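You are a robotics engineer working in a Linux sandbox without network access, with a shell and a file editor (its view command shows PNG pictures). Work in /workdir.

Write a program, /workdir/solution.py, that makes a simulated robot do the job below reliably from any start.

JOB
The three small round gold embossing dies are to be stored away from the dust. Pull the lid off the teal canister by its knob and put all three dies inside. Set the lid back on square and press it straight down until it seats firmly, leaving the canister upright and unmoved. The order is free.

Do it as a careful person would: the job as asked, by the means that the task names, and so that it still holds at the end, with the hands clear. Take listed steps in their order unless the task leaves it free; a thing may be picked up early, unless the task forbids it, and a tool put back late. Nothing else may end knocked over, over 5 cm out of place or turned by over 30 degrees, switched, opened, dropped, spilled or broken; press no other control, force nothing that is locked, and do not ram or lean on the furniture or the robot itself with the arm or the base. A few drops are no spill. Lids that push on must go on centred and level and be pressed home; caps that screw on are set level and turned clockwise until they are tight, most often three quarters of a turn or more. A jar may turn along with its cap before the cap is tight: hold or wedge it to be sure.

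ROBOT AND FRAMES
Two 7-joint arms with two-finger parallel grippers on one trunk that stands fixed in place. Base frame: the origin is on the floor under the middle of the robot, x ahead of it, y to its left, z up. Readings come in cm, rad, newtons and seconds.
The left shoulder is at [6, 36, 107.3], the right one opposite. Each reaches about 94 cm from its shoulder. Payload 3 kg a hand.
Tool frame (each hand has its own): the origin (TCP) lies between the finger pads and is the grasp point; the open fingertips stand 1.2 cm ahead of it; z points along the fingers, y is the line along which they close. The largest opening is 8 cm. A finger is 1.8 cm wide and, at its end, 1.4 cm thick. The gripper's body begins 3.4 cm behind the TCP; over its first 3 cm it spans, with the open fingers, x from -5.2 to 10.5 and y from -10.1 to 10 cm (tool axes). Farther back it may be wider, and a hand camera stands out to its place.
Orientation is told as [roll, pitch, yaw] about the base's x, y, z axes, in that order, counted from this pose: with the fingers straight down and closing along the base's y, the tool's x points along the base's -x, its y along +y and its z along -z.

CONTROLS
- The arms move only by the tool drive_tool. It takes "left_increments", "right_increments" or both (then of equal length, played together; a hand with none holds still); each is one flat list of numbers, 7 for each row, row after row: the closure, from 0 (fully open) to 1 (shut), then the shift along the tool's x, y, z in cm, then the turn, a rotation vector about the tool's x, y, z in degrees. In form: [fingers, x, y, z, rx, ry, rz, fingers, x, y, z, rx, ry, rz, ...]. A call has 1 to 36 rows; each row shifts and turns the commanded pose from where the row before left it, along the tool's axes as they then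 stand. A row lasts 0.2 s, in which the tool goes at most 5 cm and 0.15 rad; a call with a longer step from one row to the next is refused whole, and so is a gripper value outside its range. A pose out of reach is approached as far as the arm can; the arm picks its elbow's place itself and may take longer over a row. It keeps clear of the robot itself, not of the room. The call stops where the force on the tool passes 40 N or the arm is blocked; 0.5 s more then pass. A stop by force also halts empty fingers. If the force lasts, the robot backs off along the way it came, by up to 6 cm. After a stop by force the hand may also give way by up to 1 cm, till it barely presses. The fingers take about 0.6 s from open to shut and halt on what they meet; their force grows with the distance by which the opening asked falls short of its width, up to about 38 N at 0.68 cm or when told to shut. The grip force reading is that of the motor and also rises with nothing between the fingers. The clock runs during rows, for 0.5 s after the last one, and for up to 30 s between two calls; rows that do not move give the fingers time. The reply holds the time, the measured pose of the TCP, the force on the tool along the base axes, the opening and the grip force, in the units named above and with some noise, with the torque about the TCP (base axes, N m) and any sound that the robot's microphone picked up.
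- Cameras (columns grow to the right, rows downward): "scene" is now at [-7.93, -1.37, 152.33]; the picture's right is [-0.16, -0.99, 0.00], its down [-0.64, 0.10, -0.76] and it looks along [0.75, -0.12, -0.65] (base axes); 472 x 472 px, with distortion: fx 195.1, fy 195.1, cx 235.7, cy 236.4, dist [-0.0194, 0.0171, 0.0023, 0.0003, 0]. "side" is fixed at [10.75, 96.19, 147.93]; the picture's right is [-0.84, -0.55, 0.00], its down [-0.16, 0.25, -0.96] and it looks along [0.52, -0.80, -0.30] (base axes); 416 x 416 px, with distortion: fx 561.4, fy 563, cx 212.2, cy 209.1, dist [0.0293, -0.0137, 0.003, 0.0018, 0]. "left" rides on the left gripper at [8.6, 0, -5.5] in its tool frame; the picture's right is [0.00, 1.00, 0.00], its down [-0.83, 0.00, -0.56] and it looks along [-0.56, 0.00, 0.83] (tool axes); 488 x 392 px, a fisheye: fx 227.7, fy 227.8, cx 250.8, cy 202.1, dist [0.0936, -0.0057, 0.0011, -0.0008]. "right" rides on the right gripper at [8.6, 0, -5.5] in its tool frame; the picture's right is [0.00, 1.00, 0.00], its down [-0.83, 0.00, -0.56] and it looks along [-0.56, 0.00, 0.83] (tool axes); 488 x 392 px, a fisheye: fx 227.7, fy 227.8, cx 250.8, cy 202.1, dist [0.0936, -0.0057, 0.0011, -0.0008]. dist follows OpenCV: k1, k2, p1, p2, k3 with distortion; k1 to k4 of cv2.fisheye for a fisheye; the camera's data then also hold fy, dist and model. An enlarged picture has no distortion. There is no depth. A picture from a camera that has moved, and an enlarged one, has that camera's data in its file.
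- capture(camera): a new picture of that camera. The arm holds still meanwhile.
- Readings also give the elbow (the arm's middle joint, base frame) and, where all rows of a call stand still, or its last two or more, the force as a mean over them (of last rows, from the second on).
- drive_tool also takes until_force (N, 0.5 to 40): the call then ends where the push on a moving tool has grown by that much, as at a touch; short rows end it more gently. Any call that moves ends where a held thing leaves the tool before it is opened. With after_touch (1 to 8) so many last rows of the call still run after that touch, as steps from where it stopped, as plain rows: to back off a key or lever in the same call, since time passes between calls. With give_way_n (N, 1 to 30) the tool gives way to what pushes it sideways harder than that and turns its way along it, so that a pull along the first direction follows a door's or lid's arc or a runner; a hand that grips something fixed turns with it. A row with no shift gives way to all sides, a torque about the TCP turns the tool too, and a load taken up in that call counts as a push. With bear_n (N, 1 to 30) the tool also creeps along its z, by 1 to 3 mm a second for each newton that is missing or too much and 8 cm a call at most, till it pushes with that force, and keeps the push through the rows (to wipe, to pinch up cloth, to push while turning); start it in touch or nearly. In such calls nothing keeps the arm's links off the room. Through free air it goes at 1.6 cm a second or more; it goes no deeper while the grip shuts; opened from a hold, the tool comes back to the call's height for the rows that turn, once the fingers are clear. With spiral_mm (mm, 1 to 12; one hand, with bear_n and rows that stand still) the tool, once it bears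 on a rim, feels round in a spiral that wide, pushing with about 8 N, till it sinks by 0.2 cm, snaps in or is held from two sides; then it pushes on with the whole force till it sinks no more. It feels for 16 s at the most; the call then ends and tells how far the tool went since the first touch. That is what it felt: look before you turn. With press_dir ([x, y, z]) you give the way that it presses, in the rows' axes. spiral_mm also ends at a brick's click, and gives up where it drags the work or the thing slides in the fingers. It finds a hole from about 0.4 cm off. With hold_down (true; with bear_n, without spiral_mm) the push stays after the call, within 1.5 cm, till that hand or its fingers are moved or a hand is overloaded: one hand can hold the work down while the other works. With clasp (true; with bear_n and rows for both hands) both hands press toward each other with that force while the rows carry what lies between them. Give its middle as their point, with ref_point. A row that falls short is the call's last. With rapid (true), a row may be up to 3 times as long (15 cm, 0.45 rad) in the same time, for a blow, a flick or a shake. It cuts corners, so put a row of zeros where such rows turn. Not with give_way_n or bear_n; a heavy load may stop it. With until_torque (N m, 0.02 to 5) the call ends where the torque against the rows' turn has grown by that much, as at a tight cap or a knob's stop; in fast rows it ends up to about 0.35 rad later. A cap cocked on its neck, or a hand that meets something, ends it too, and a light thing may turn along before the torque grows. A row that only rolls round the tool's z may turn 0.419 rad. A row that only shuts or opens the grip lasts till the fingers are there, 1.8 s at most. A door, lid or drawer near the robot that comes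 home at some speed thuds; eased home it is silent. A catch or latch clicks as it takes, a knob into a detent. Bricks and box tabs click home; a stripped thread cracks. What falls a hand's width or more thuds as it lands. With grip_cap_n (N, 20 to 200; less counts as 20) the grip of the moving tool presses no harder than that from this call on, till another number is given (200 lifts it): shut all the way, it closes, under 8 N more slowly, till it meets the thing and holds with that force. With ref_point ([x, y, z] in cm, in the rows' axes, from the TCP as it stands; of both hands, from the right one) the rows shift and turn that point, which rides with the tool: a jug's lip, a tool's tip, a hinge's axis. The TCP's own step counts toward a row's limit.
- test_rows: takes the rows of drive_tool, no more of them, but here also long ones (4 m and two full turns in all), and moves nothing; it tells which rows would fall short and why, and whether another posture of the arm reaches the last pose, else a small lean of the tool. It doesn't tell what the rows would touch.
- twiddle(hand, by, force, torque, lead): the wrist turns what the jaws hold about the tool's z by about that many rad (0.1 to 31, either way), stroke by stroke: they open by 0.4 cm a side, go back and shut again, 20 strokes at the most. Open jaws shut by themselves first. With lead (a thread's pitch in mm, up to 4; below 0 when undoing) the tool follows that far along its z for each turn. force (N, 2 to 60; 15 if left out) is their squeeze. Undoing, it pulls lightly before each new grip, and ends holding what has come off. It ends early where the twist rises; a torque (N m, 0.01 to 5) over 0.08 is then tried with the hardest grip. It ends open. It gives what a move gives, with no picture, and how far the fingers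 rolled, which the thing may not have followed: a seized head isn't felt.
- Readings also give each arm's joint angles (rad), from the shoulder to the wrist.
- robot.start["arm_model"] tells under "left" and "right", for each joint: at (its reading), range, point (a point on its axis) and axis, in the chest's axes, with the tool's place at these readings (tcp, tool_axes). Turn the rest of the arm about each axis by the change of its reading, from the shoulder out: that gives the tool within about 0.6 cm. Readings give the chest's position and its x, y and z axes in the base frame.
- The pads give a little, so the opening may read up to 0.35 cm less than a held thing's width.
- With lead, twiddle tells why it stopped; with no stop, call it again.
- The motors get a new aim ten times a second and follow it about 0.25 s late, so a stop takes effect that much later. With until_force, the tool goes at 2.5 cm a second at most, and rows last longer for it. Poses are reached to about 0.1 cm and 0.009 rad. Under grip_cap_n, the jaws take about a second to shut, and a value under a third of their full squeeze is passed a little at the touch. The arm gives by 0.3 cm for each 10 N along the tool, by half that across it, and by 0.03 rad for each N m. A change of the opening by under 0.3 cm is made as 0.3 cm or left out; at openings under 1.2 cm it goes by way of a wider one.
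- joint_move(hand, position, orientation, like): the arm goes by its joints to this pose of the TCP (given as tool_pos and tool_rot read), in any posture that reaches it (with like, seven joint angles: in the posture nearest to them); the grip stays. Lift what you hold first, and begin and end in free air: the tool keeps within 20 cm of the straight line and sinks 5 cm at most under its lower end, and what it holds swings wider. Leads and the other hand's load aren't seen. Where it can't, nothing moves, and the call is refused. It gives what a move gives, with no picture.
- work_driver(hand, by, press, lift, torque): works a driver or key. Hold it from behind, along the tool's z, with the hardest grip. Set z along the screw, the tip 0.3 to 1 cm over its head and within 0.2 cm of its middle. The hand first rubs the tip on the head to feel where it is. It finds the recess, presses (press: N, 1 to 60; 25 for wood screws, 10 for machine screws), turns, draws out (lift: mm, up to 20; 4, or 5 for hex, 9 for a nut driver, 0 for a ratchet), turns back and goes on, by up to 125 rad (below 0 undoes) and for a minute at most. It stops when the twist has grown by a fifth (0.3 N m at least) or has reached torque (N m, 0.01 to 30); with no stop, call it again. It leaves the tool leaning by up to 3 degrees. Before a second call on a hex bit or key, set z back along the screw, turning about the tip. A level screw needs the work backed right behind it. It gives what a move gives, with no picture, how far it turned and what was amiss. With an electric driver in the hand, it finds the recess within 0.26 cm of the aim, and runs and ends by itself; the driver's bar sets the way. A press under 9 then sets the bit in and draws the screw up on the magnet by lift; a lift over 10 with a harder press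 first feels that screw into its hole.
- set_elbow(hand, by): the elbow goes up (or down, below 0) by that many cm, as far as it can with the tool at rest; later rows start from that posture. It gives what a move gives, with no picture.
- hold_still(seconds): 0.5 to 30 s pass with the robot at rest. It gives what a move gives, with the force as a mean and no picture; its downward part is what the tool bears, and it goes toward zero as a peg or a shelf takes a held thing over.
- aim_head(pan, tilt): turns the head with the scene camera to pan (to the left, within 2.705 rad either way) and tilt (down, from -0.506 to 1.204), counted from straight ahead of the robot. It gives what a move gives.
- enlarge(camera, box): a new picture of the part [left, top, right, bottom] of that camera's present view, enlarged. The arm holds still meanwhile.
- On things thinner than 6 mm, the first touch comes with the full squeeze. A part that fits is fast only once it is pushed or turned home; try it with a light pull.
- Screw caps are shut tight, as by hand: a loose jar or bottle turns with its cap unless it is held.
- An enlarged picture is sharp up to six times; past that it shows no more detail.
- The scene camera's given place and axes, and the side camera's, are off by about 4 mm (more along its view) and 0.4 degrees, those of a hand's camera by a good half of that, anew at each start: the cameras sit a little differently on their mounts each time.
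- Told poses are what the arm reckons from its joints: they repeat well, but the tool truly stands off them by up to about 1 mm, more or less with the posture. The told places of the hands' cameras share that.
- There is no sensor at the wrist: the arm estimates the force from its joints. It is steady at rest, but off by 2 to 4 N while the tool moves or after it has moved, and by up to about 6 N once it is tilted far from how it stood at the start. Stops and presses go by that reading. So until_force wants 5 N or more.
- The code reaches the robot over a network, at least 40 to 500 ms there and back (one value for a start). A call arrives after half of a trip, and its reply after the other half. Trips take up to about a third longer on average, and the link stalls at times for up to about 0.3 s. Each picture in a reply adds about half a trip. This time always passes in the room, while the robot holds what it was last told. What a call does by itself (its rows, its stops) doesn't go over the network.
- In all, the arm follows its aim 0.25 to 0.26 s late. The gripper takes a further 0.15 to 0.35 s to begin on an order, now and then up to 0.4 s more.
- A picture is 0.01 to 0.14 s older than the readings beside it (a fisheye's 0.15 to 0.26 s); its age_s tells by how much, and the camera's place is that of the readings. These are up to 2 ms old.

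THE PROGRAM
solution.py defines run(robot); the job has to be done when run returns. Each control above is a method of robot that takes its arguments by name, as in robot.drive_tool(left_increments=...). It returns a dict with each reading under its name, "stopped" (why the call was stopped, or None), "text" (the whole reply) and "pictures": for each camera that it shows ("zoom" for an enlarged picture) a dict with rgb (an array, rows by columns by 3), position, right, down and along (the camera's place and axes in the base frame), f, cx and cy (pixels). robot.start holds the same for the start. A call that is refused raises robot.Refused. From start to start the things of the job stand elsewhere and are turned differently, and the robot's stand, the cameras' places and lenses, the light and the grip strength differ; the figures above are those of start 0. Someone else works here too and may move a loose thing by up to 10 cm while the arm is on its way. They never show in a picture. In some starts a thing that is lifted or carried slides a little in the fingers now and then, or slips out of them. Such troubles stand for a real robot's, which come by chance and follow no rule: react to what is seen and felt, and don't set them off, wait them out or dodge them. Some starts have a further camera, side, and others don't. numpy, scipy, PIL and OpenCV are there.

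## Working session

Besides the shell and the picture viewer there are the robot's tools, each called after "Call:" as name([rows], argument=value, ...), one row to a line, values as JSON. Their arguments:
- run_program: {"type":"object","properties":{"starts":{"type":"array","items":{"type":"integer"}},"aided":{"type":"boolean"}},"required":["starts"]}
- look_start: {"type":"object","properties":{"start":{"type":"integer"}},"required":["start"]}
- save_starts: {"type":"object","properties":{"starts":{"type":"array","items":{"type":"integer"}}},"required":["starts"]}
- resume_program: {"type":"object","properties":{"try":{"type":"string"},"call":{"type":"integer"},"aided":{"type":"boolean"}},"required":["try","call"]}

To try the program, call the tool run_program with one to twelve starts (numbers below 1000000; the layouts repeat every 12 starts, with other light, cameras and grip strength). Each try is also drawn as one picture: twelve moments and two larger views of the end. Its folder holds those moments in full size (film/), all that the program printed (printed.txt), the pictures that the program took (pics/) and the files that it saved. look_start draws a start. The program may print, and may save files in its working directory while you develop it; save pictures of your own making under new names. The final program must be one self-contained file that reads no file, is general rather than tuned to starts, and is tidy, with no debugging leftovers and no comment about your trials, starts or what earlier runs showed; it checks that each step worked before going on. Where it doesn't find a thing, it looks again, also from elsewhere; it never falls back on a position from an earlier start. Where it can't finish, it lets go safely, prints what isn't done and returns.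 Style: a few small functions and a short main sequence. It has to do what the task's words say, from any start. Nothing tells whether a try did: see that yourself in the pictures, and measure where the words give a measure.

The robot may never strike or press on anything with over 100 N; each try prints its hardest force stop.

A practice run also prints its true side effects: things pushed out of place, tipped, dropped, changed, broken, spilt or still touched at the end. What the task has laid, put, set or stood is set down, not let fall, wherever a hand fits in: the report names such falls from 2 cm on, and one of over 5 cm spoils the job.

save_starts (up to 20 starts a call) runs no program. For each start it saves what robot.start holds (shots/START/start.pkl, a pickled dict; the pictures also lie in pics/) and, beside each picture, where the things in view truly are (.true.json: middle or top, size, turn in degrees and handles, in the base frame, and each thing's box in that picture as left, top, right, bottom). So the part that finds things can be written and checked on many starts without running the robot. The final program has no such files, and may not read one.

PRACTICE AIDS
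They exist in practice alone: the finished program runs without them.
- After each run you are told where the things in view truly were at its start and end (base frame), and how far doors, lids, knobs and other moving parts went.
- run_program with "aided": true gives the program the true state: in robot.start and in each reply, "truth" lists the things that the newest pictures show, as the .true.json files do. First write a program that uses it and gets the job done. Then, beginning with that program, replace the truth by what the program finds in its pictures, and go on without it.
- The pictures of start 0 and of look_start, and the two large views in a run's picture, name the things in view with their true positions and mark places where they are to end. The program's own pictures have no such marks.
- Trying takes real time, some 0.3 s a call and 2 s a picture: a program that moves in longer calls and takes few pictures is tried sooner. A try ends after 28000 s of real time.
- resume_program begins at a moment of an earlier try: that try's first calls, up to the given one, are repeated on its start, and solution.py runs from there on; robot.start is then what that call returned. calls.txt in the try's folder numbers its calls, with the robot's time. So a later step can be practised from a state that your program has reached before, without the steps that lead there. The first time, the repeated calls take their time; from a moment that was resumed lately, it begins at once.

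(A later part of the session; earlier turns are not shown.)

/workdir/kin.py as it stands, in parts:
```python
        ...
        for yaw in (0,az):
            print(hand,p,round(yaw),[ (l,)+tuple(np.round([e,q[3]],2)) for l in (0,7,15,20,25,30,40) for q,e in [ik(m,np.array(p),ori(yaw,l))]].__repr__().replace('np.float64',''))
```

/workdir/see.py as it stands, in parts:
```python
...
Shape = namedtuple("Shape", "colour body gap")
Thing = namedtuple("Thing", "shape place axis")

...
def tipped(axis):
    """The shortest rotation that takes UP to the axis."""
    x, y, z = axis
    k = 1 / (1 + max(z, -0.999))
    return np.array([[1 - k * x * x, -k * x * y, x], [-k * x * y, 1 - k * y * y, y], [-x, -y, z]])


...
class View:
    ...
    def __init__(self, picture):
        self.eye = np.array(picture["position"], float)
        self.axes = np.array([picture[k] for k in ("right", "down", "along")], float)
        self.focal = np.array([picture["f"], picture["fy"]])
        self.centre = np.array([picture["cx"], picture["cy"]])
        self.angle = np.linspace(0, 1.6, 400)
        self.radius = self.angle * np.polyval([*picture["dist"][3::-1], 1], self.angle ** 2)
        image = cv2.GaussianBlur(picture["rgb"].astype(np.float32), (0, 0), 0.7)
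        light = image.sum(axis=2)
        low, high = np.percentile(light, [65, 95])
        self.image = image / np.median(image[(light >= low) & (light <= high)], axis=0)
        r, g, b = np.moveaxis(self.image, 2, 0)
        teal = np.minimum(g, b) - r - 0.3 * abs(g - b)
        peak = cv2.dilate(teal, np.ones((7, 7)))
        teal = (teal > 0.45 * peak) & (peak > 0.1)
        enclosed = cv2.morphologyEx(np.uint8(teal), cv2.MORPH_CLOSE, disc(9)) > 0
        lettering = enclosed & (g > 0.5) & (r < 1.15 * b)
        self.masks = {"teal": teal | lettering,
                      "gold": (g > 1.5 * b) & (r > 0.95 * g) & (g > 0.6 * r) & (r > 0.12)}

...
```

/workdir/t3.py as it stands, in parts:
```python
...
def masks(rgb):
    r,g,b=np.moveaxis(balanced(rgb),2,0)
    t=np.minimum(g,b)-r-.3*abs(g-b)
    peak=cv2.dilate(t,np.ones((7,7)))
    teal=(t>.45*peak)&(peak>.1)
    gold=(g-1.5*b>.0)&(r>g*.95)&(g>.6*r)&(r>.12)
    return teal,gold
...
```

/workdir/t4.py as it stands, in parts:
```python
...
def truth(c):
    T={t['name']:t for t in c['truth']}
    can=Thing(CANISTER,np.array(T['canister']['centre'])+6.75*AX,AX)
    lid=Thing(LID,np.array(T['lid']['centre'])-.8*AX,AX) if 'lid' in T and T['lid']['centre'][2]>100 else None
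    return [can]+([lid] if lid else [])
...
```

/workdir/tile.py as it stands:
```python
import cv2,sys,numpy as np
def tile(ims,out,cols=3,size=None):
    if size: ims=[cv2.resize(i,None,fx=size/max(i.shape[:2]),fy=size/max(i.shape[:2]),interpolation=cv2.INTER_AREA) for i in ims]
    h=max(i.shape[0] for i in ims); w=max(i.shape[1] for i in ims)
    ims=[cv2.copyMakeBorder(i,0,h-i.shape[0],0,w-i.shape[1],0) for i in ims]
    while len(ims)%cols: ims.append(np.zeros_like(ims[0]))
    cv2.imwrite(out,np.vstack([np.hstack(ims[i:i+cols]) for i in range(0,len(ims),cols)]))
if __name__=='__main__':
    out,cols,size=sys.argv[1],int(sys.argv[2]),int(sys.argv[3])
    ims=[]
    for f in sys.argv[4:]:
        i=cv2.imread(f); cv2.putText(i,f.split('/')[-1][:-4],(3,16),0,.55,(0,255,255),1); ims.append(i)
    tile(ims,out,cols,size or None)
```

```bash
cd /workdir && cat > main.py <<'EOF'
"""Store the three embossing dies in the teal canister and press its lid shut.

Lengths are in cm and in the base frame. Things are found in the hand cameras by fitting the outlines of their
round shapes to colour edges, and are looked at again right before each touch.
"""
from collections import namedtuple

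import cv2
import numpy as np
from scipy.optimize import least_squares
from scipy.spatial.transform import Rotation

# A shape is its colour and two lists of circles (radius, height): its body, and the part that lacks the colour.
# A seated lid has the same origin as the canister, the middle of the rim.
Shape = namedtuple("Shape", "name colour body gap")
Thing = namedtuple("Thing", "shape place axis")
Grip = namedtuple("Grip", "score hand axes")

CANISTER = Shape("canister", "teal", [(5.3, -13.5), (5.3, 0.0)], [(5.18, 0.0)])
LID = Shape("lid", "teal", [(5.51, -1.36), (5.51, 0.23), (5.15, 0.6)], [(1.16, 2.27), (1.16, 2.84)])
DIE = Shape("die", "gold", [(2.0, 0.0), (2.0, 1.25)], [(0.6, 1.25), (0.6, 2.6)])

UP = np.array([0.0, 0.0, 1.0])
FINGERS_DOWN = np.diag([-1.0, 1.0, -1.0])
SIDES = {"left": 1, "right": -1}
HAND_BOX = np.array([[-5.2, -10.1, -40.0], [10.5, 10.1, -3.4]])
REACH = 70.5
LOOSE = 0.3
LYING = np.array([0.1, 0.1, 15.0, 10.0, 10.0])
CELL = 0.25


class Trouble(Exception):
    """A step did not go as planned."""


# ---------------------------------------------------------------- geometry

def unit(v):
    return v / np.linalg.norm(v, axis=-1, keepdims=True)


def degrees_between(a, b):
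    return np.degrees(np.arccos(np.clip(a @ b, -1, 1)))


def tipped(axis):
    """The shortest rotation that takes UP to the axis."""
    x, y, z = axis
    k = 1 / (1 + max(z, -0.999))
    return np.array([[1 - k * x * x, -k * x * y, x], [-k * x * y, 1 - k * y * y, y], [-x, -y, z]])


def tool_axes(yaw, lean):
    """Fingers down, leaning forward about their closing line, then turned about the vertical."""
    return Rotation.from_euler("yz", [-lean, yaw], degrees=True).as_matrix() @ FINGERS_DOWN


def rings(thing, circles=None, count=40):
    """Points on a thing's circles, by default all of them."""
    turn = np.linspace(0, 2 * np.pi, count, endpoint=False)
    local = [np.c_[r * np.cos(turn), r * np.sin(turn), np.full(count, h)]
             for r, h in circles or thing.shape.body + thing.shape.gap]
    return thing.place + np.vstack(local) @ tipped(thing.axis).T


def resting(shape, axis, eye, ray, level):
    """The shape standing on that level with its middle on the ray."""
    probe = Thing(shape, np.zeros(3), axis)
    middle = rings(probe, shape.body).mean(axis=0)
    height = level + middle[2] - rings(probe)[:, 2].min()
    return Thing(shape, eye + ray * (height - eye[2]) / ray[2] - middle, axis)


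# ---------------------------------------------------------------- seeing

def disc(radius):
    return cv2.getStructuringElement(cv2.MORPH_ELLIPSE, (2 * radius + 1,) * 2)


def colour_masks(rgb):
    """Where a picture shows teal, gold and the bare bench, whatever the light."""
    image = cv2.GaussianBlur(rgb.astype(np.float32), (0, 0), 0.7)
    light = image.sum(axis=2)
    low, high = np.percentile(light, [65, 95])
    image /= np.median(image[(light >= low) & (light <= high)], axis=0)
    r, g, b = np.moveaxis(image, 2, 0)
    tealness = np.minimum(g, b) - r - 0.3 * abs(g - b)
    peak = cv2.dilate(tealness, disc(3))
    teal = (tealness > 0.45 * peak) & (peak > 0.1)
    lettering = (cv2.morphologyEx(np.uint8(teal), cv2.MORPH_CLOSE, disc(9)) > 0) & (g > 0.5) & (r < 1.15 * b)
    smooth = cv2.GaussianBlur(image, (0, 0), 1.0)
    relief = cv2.morphologyEx(smooth[..., 1], cv2.MORPH_GRADIENT, disc(2))
    return {"teal": teal | lettering,
            "gold": (g > 1.5 * b) & (r > 0.95 * g) & (g > 0.6 * r) & (r > 0.12),
            "bare": (smooth.min(axis=2) > np.maximum(0.6, 0.8 * smooth.max(axis=2))) & (relief < 0.12)}


class View:
    """A picture from a hand's fisheye camera."""

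    def __init__(self, picture):
        self.rgb = picture["rgb"]
        self.masks = colour_masks(self.rgb)
        self.eye = np.array(picture["position"], float)
        self.axes = np.array([picture[k] for k in ("right", "down", "along")], float)
        self.focal = np.array([picture["f"], picture["fy"]])
        self.centre = np.array([picture["cx"], picture["cy"]])
        self.angle = np.linspace(0, 1.6, 400)
        self.radius = self.angle * np.polyval([*picture["dist"][3::-1], 1], self.angle ** 2)

    def pixels(self, points):
        local = (points - self.eye) @ self.axes.T
        across = np.linalg.norm(local[..., :2], axis=-1, keepdims=True) + 1e-9
        radius = np.interp(np.arctan2(across, local[..., 2:]), self.angle, self.radius)
        return self.centre + self.focal * local[..., :2] * radius / across

    def rays(self, rows_and_columns):
        flat = (rows_and_columns[..., ::-1] - self.centre) / self.focal
        radius = np.linalg.norm(flat, axis=-1, keepdims=True) + 1e-9
        angle = np.interp(radius, self.radius, self.angle)
        return np.concatenate([flat / radius * np.sin(angle), np.cos(angle)], axis=-1) @ self.axes

    def sample(self, image, points):
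        """What the image, laid out like this picture, shows at a grid of points."""
        return cv2.remap(np.uint8(image), np.float32(self.pixels(points)), None, cv2.INTER_LINEAR)

    def edge_rays(self, colour):
        mask = self.masks[colour]
        return self.rays(np.vstack([np.argwhere(mask[:, 1:] != mask[:, :-1]) + [0, 0.5],
                                    np.argwhere(mask[1:] != mask[:-1]) + [0.5, 0]]))

    def beyond(self, points, rays):
        """By how many pixels each ray misses the convex outline of the points."""
        lines = unit(points - self.eye)
        local = lines @ tipped(unit(-lines.mean(axis=0)))
        corners = lines[cv2.convexHull(np.float32(local[:, :2] / local[:, 2:]), returnPoints=False)[:, 0]]
        normals = unit(np.cross(np.roll(corners, 1, axis=0), corners))
        return (rays @ normals.T).max(axis=1) * self.focal[0]

    def outside(self, things, rays):
        """By how many pixels each ray misses the coloured parts of the things."""
        misses = []
        for thing in things:
            miss = self.beyond(rings(thing, thing.shape.body), rays)
            if thing.axis @ (self.eye - thing.place) > 0:
                miss = np.maximum(miss, -self.beyond(rings(thing, thing.shape.gap), rays))
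            misses.append(miss)
        return np.min(misses, axis=0)

    def match(self, things):
        """How well the things cover their colour round about them, from 0 to 1."""
        mask = self.masks[things[0].shape.colour]
        window = np.zeros(mask.shape, np.uint8)
        for thing in things:
            cv2.fillConvexPoly(window, cv2.convexHull(np.int32(self.pixels(rings(thing)))), 1)
        spots = np.argwhere(cv2.dilate(window, disc(5)))
        spots = spots[::1 + len(spots) // 5000]
        expected, seen = self.outside(things, self.rays(spots)) < 0, mask[tuple(spots.T)]
        return (expected & seen).sum() / max((expected | seen).sum(), 1)

    def patches(self, shape, known, level):
        """Rays to the patches of the shape's colour that might be it and are no part of the known things."""
        mask = self.masks[shape.colour].copy()
        for thing in known:
            spots = np.argwhere(mask)
            mask[tuple(spots[self.beyond(rings(thing), self.rays(spots)) < 2].T)] = False
        count, labels = cv2.connectedComponents(cv2.dilate(np.uint8(mask), disc(1)))
        for label in range(1, count):
            spots = np.argwhere(mask & (labels == label))
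            ray = unit(self.rays(spots).mean(axis=0))
            area = len(spots) * ((self.eye[2] - level) / ray[2] / self.focal[0]) ** 2
            if ray[2] < -0.35 and 0.5 < area / shape.body[0][0] ** 2 < 40:
                yield ray


def fit(views, things, stiffness=LOOSE, joined=False):
    """Shift and tilt the things, singly or joined, till their outlines lie on the edges of their colour."""
    def moved(steps):
        return [Thing(t.shape, t.place + s[:3], unit(t.axis + tipped(t.axis)[:, :2] @ s[3:] / 10))
                for t, s in zip(things, np.resize(steps, (len(things), 5)))]

    def errors(steps, edges, width):
        misses = np.concatenate([v.outside(moved(steps), e) for v, e in zip(views, edges)]) / width
        return np.r_[np.sign(misses) * np.sqrt(np.log1p(misses ** 2)), (steps.reshape(-1, 5) * stiffness).ravel()]

    all_edges = [view.edge_rays(things[0].shape.colour) for view in views]
    size = things[0].shape.body[0][0] * views[0].focal[0] / np.linalg.norm(things[0].place - views[0].eye)
    steps = np.zeros(5 if joined else 5 * len(things))
    for width in np.geomspace(max(size / 4, 2), 1.0, 3):
        edges = [e[abs(v.outside(moved(steps), e)) < 4 * width] for v, e in zip(views, all_edges)]
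        edges = [e[::1 + len(e) // 400] for e in edges]
        steps = least_squares(errors, steps, args=(edges, width), ftol=1e-3, max_nfev=25).x
    return moved(steps)


def grid(height):
    """A level grid of points ahead of the robot, as seen from above."""
    x, y = np.meshgrid(np.arange(135, 30, -CELL), np.arange(85, -85, -CELL), indexing="ij")
    return np.stack([x, y, np.full_like(x, height)], axis=-1)


def stereo_points(views):
    """Points on all that is not bare bench, from two views a short way apart along y."""
    left, right = sorted(views, key=lambda view: -view.eye[1])
    plane = grid(left.eye[2] - 52)
    matcher = cv2.StereoSGBM_create(0, 80, 7, P1=600, P2=4000, disp12MaxDiff=1, uniquenessRatio=12,
                                    speckleWindowSize=150, speckleRange=1, mode=cv2.STEREO_SGBM_MODE_HH)
    shift = matcher.compute(left.sample(left.rgb, plane), right.sample(right.rgb, plane)) / 16 * CELL
    sure = (shift > 0) & (left.sample(~left.masks["bare"], plane) > 0)
    base = left.eye[1] - right.eye[1]
    return left.eye + (plane[sure] - left.eye) * (base / (base + shift[sure]))[:, None]


class Scene:
    """What is known of the bench and the things on it."""

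    def __init__(self, points):
        counts, heights = np.histogram(points[:, 2], np.arange(60, 120, 0.5))
        self.level = heights[counts.argmax()]
        cells, counts = np.unique(np.round(points[points[:, 2] > self.level + 2.5] / 1.5), axis=0, return_counts=True)
        self.fixtures = cells[counts >= 12] * 1.5
        self.canister, self.lid, self.dies = None, None, []

    def guesses(self, views, shape, known, axis=UP):
        return [resting(shape, axis, view.eye, ray, self.level)
                for view in views for ray in view.patches(shape, known, self.level)]

    def find_canister(self, views):
        """Find the canister, and with it the lid if that lies on it."""
        guesses = self.guesses(views, CANISTER, []) + [self.canister] * bool(self.canister)
        trials = [fit(views, [guess, guess._replace(shape=LID)][:parts], joined=True)
                  for guess in guesses for parts in (1, 2)]
        scores = [np.mean([view.match(things) for view in views]) for things in trials]
        if max(scores, default=0) < 0.65:
            raise Trouble("the canister is not in sight")
        self.canister, self.lid = [*trials[np.argmax(scores)], None][:2]

    def find_loose(self, views, shape, known, least):
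        """All things of that shape on the bench, the clearest first."""
        trials = [(view, fit([view], [guess], LYING)[0])
                  for view in views for guess in self.guesses([view], shape, known)]
        found = []
        for score, thing in sorted(((view.match([t]), t) for view, t in trials), key=lambda pair: -pair[0]):
            if score > least and all(np.linalg.norm(thing.place - other.place) > 3 for other in found):
                found.append(thing)
        return found

    def update(self, views):
        self.find_canister(views)
        if self.lid is None:
            self.lid = next(iter(self.find_loose(views, LID, [self.canister], 0.6)), None)
        self.dies = self.find_loose(views, DIE, [t for t in (self.canister, self.lid) if t], 0.5)
EOF
cat > t7.py <<'EOF'
import pickle,time,sys
from main import *
from tile import tile
np.set_printoptions(precision=1,suppress=True,linewidth=200)
AX=np.array([-np.sin(np.radians(7)),0,np.cos(np.radians(7))])
ims=[]
for s in range(24,36):
    D=pickle.load(open(f'runs/004_start{s}/data.pkl','rb')); t=time.time()
    V={k:View(D[k]) for k in ('l0','l1','r0','r1')}
    T={(t['name'],tuple(t['centre'])) for k in V for t in D[k]['truth']}
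    sc=Scene(np.vstack([stereo_points([V['l0'],V['l1']]),stereo_points([V['r0'],V['r1']])])); lv=sc.level
    vs=[V['l0'],V['r0']]; sc.find_canister(vs); sc.level=rings(sc.canister)[:,2].min(); sc.update(vs)
    can=[np.array(c) for n,c in T if n=='canister'][0]; dies=np.array([c for n,c in T if n=='embossing die'])-[0,0,1.3]
    print(s,lv,round(sc.level,2),sc.canister.place-can-6.75*AX,np.degrees(sc.canister.axis-AX)[:2],bool(sc.lid),[round(v.match([sc.canister,sc.lid]),2) for v in vs],
      *[f"{(d.place-dies[np.argmin(np.linalg.norm(dies-d.place,axis=1))])[:2]}{max(v.match([d]) for v in vs):.2f}" for d in sc.dies],len(sc.fixtures),f"{time.time()-t:.1f}s")
    if s in(24,27,31,32):
        G=grid(sc.level); o=vs[0].sample(vs[0].rgb,G); o[:,340:]=vs[1].sample(vs[1].rgb,G)[:,340:]; o=o[...,::-1].copy()
        room=np.max([cv2.distanceTransform(v.sample(v.masks['bare'],G),cv2.DIST_L2,5) for v in vs],0)*CELL
        o[room>7.2]=(0,200,0); o[room==0]//=2
        for p in sc.fixtures: cv2.circle(o,(int((85-p[1])/CELL),int((135-p[0])/CELL)),2,cv2.applyColorMap(np.uint8([[np.clip((p[2]-90)*9,0,255)]]),cv2.COLORMAP_TURBO)[0,0].tolist(),-1)
        ims.append(o)
tile(ims,'v/a.png',2)
EOF
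python3 t7.py | sed 's/np.float64//g'
```

```text
24 90.5 90.02 [-0.3  0.1  0.1] [-0.   0.3] True [(0.95), (0.97)] [ 0.4 -0.4]0.68 [ 0.2 -0.6]0.67 [ 0.4 -0.5]0.66 [ 20.  -23.9]0.63 800 2.3s
25 90.0 90.07 [-0.4 -0.4  0.1] [-0.5 -0.3] True [(0.96), (0.95)] [0.2 0. ]0.75 [-0.2 -0.7]0.71 [-0.3 -0.7]0.71 [ 28.2 -18.6]0.66 [29.9 -4.5]0.55 916 2.2s
26 90.5 89.87 [-0.  -0.2 -0. ] [-0.5 -0.7] True [(0.93), (0.96)] [ 0.1 -0.4]0.67 [0.7 0.1]0.66 [-0.1 -0.4]0.65 [ 20.9 -17.8]0.62 [23.1 -4.1]0.54 880 2.2s
27 90.0 89.69 [ 0.1  0.1 -0.3] [-0.1  0.9] True [(0.96), (0.95)] [ 0.2 -0.8]0.73 [ 0.5 -0.1]0.73 [ 0.3 -0.3]0.73 [ 28.8 -14.3]0.65 872 2.2s
28 89.5 89.75 [-0.1 -0.3 -0.2] [-0.6 -0.3] True [(0.93), (0.96)] [ 0.3 -0.1]0.79 [0.4 0.1]0.72 [0.5 0.2]0.71 [ 26.9 -24. ]0.60 969 2.1s
29 88.0 89.83 [-0.  -0.1 -0.1] [-0.4 -0.1] True [(0.96), (0.97)] [ 0.2 -0.4]0.72 [ 0.1 -0.5]0.69 [ 0.2 -0.5]0.69 [39.7 -2. ]0.61 1393 2.3s
30 90.5 89.9 [-0.1  0.  -0. ] [-0.3  0.2] True [(0.96), (0.97)] [ 0.4 -0.4]0.73 [ 0.7 -0.1]0.72 [ 0.6 -0.3]0.71 [ 34.8 -16.4]0.64 731 2.2s
31 90.5 89.95 [-0.3 -0.3  0. ] [-0.1 -0.2] True [(0.96), (0.95)] [0. 0.]0.74 [0.1 0.4]0.72 [0.3 0.4]0.72 [ 27. -13.]0.60 [28.2  0.5]0.54 968 2.1s
32 89.5 89.27 [-0.  -0.3 -0.7] [-0.1  0.4] True [(0.94), (0.97)] [ 0.1 -0.1]0.64 [ 0.1 -0.3]0.62 [ 33. -19.]0.62 [0.3 0. ]0.59 883 2.2s
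33 90.5 89.91 [-0.1 -0.1 -0. ] [-0.2  0.3] True [(0.97), (0.97)] [0.1 0.2]0.75 [0.3 0.1]0.73 [0.2 0.3]0.70 [36.5  6.1]0.66 764 2.2s
34 90.5 89.61 [ 0.1 -0.2 -0.3] [-0.1  1. ] True [(0.97), (0.94)] [-0.  -0.2]0.80 [0.2 0.2]0.74 [0.1 0.1]0.74 [ 28.6 -13.8]0.62 [28.5 -0.8]0.53 927 2.2s
35 89.5 89.62 [-0.  -0.2 -0.4] [ 0.5 -0.2] True [(0.96), (0.94)] [-0.1 -0.4]0.69 [ 0.  -0.2]0.68 [0.5 0.1]0.64 [36.8  3.9]0.59 836 2.3s
```

View /workdir/v/a.png

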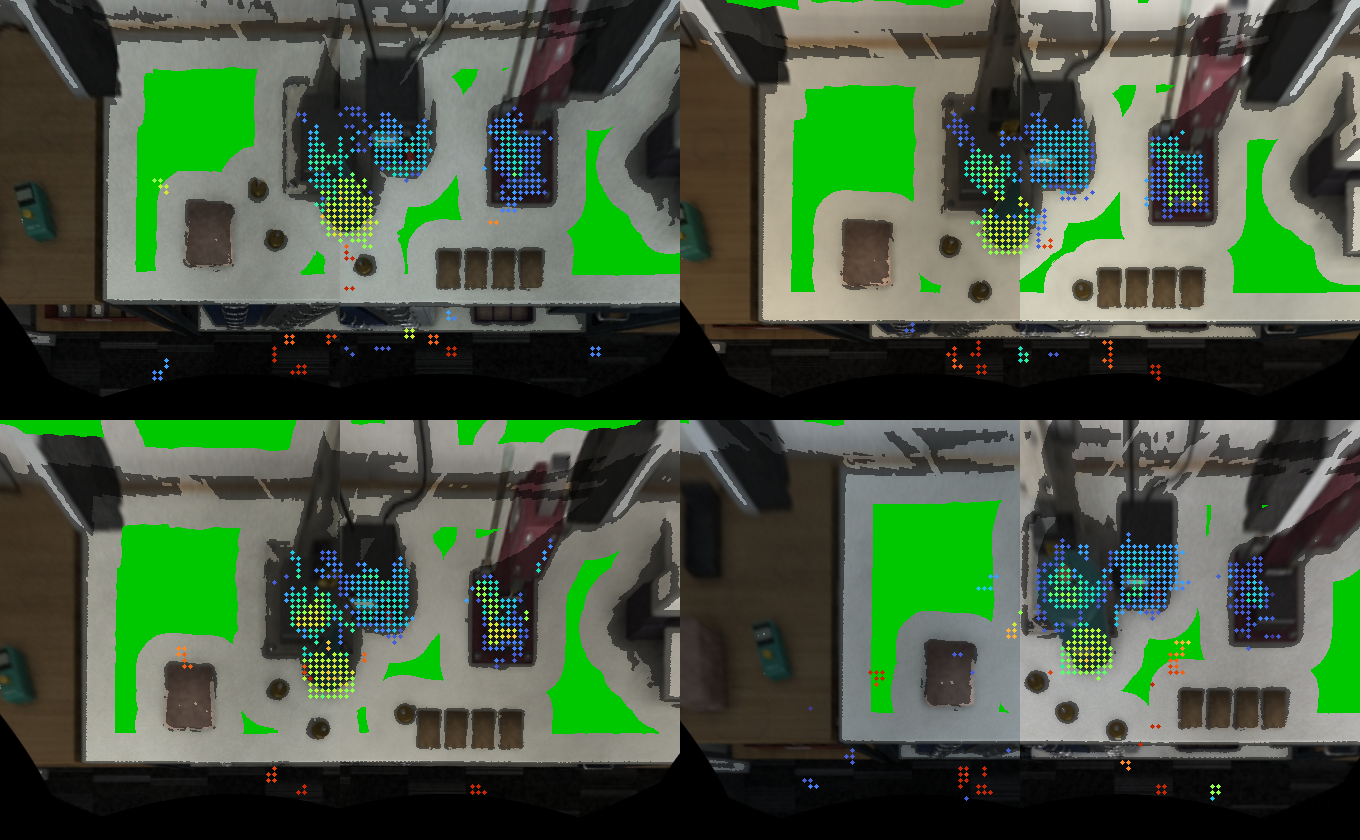

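```bash
cd /workdir && python3 - <<'EOF'
import pickle,numpy as np,glob,json
seen={}
D=pickle.load(open('runs/004_start27/data.pkl','rb'))
for k in D:
    for t in D[k].get('truth',[]):
        seen[t['name']]=t
for n,t in seen.items():
    if any(w in n for w in('punch','embosser')): print(n,t['centre'],t.get('size'),t.get('handles'),t.get('foot_top_z'))
print(D['c1']['reading'].keys() if isinstance(D['c1']['reading'],dict) else D['c1']['reading'])
EOF
grep -h -o "heard[^']*" runs/*/printed.txt | sort | uniq -c; grep -h -o "stop=stop.*" runs/*/printed.txt | cut -c1-200 | sed 's/[0-9.]\+/N/g' | sort | uniq -c; ls runs/003_start1/pics | grep png | tr '\n' ' '
```

```text
hot embosser lever [93.4, 2.8, 119.3] None [[91.8, 2.8, 125.3]] None
hot embosser ram [93.0, 8.0, 102.6] None None None
hot embosser switch [87.7, -13.0, 93.2] None [[87.2, -13.0, 93.0]] None
dict_keys(['stopped', 'text', 't', 'left_tool_pos', 'left_tool_rot', 'left_wrist_force', 'left_wrist_torque', 'left_grip_width', 'left_finger_force', 'left_joint angles', 'left_elbow', 'right_tool_pos', 'right_tool_rot', 'right_wrist_force', 'right_wrist_torque', 'right_grip_width', 'right_finger_force', 'right_joint angles', 'right_elbow', "right joints allow a turn about the tool's z of", 'chest position', 'chest axes', 'head pan, tilt', 'taken'])
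     15 heard: pop
     11 heard: snap
      2 heard: thud
      2 stop=stopped in row N (right hand): the held thing left the tool; the commanded pose is now the measured one
038_left.png 039_zoom.png 043_left.png 044_zoom.png 048_left.png 049_zoom.png 050_side.png 051_zoom.png 053_left.png 058_left.png 059_side.png 060_zoom.png 063_left.png 066_left.png 067_zoom.png 071_left.png 072_zoom.png 075_left.png 076_zoom.png 077_side.png 078_zoom.png 081_left.png 085_left.png 086_side.png 087_zoom.png 090_left.png 093_left.png 094_zoom.png 098_right.png 101_right.png 103_right.png 105_right.png 108_right.png 110_right.png 112_right.png 114_right.png 116_right.png 119_right.png 122_right.png 
```

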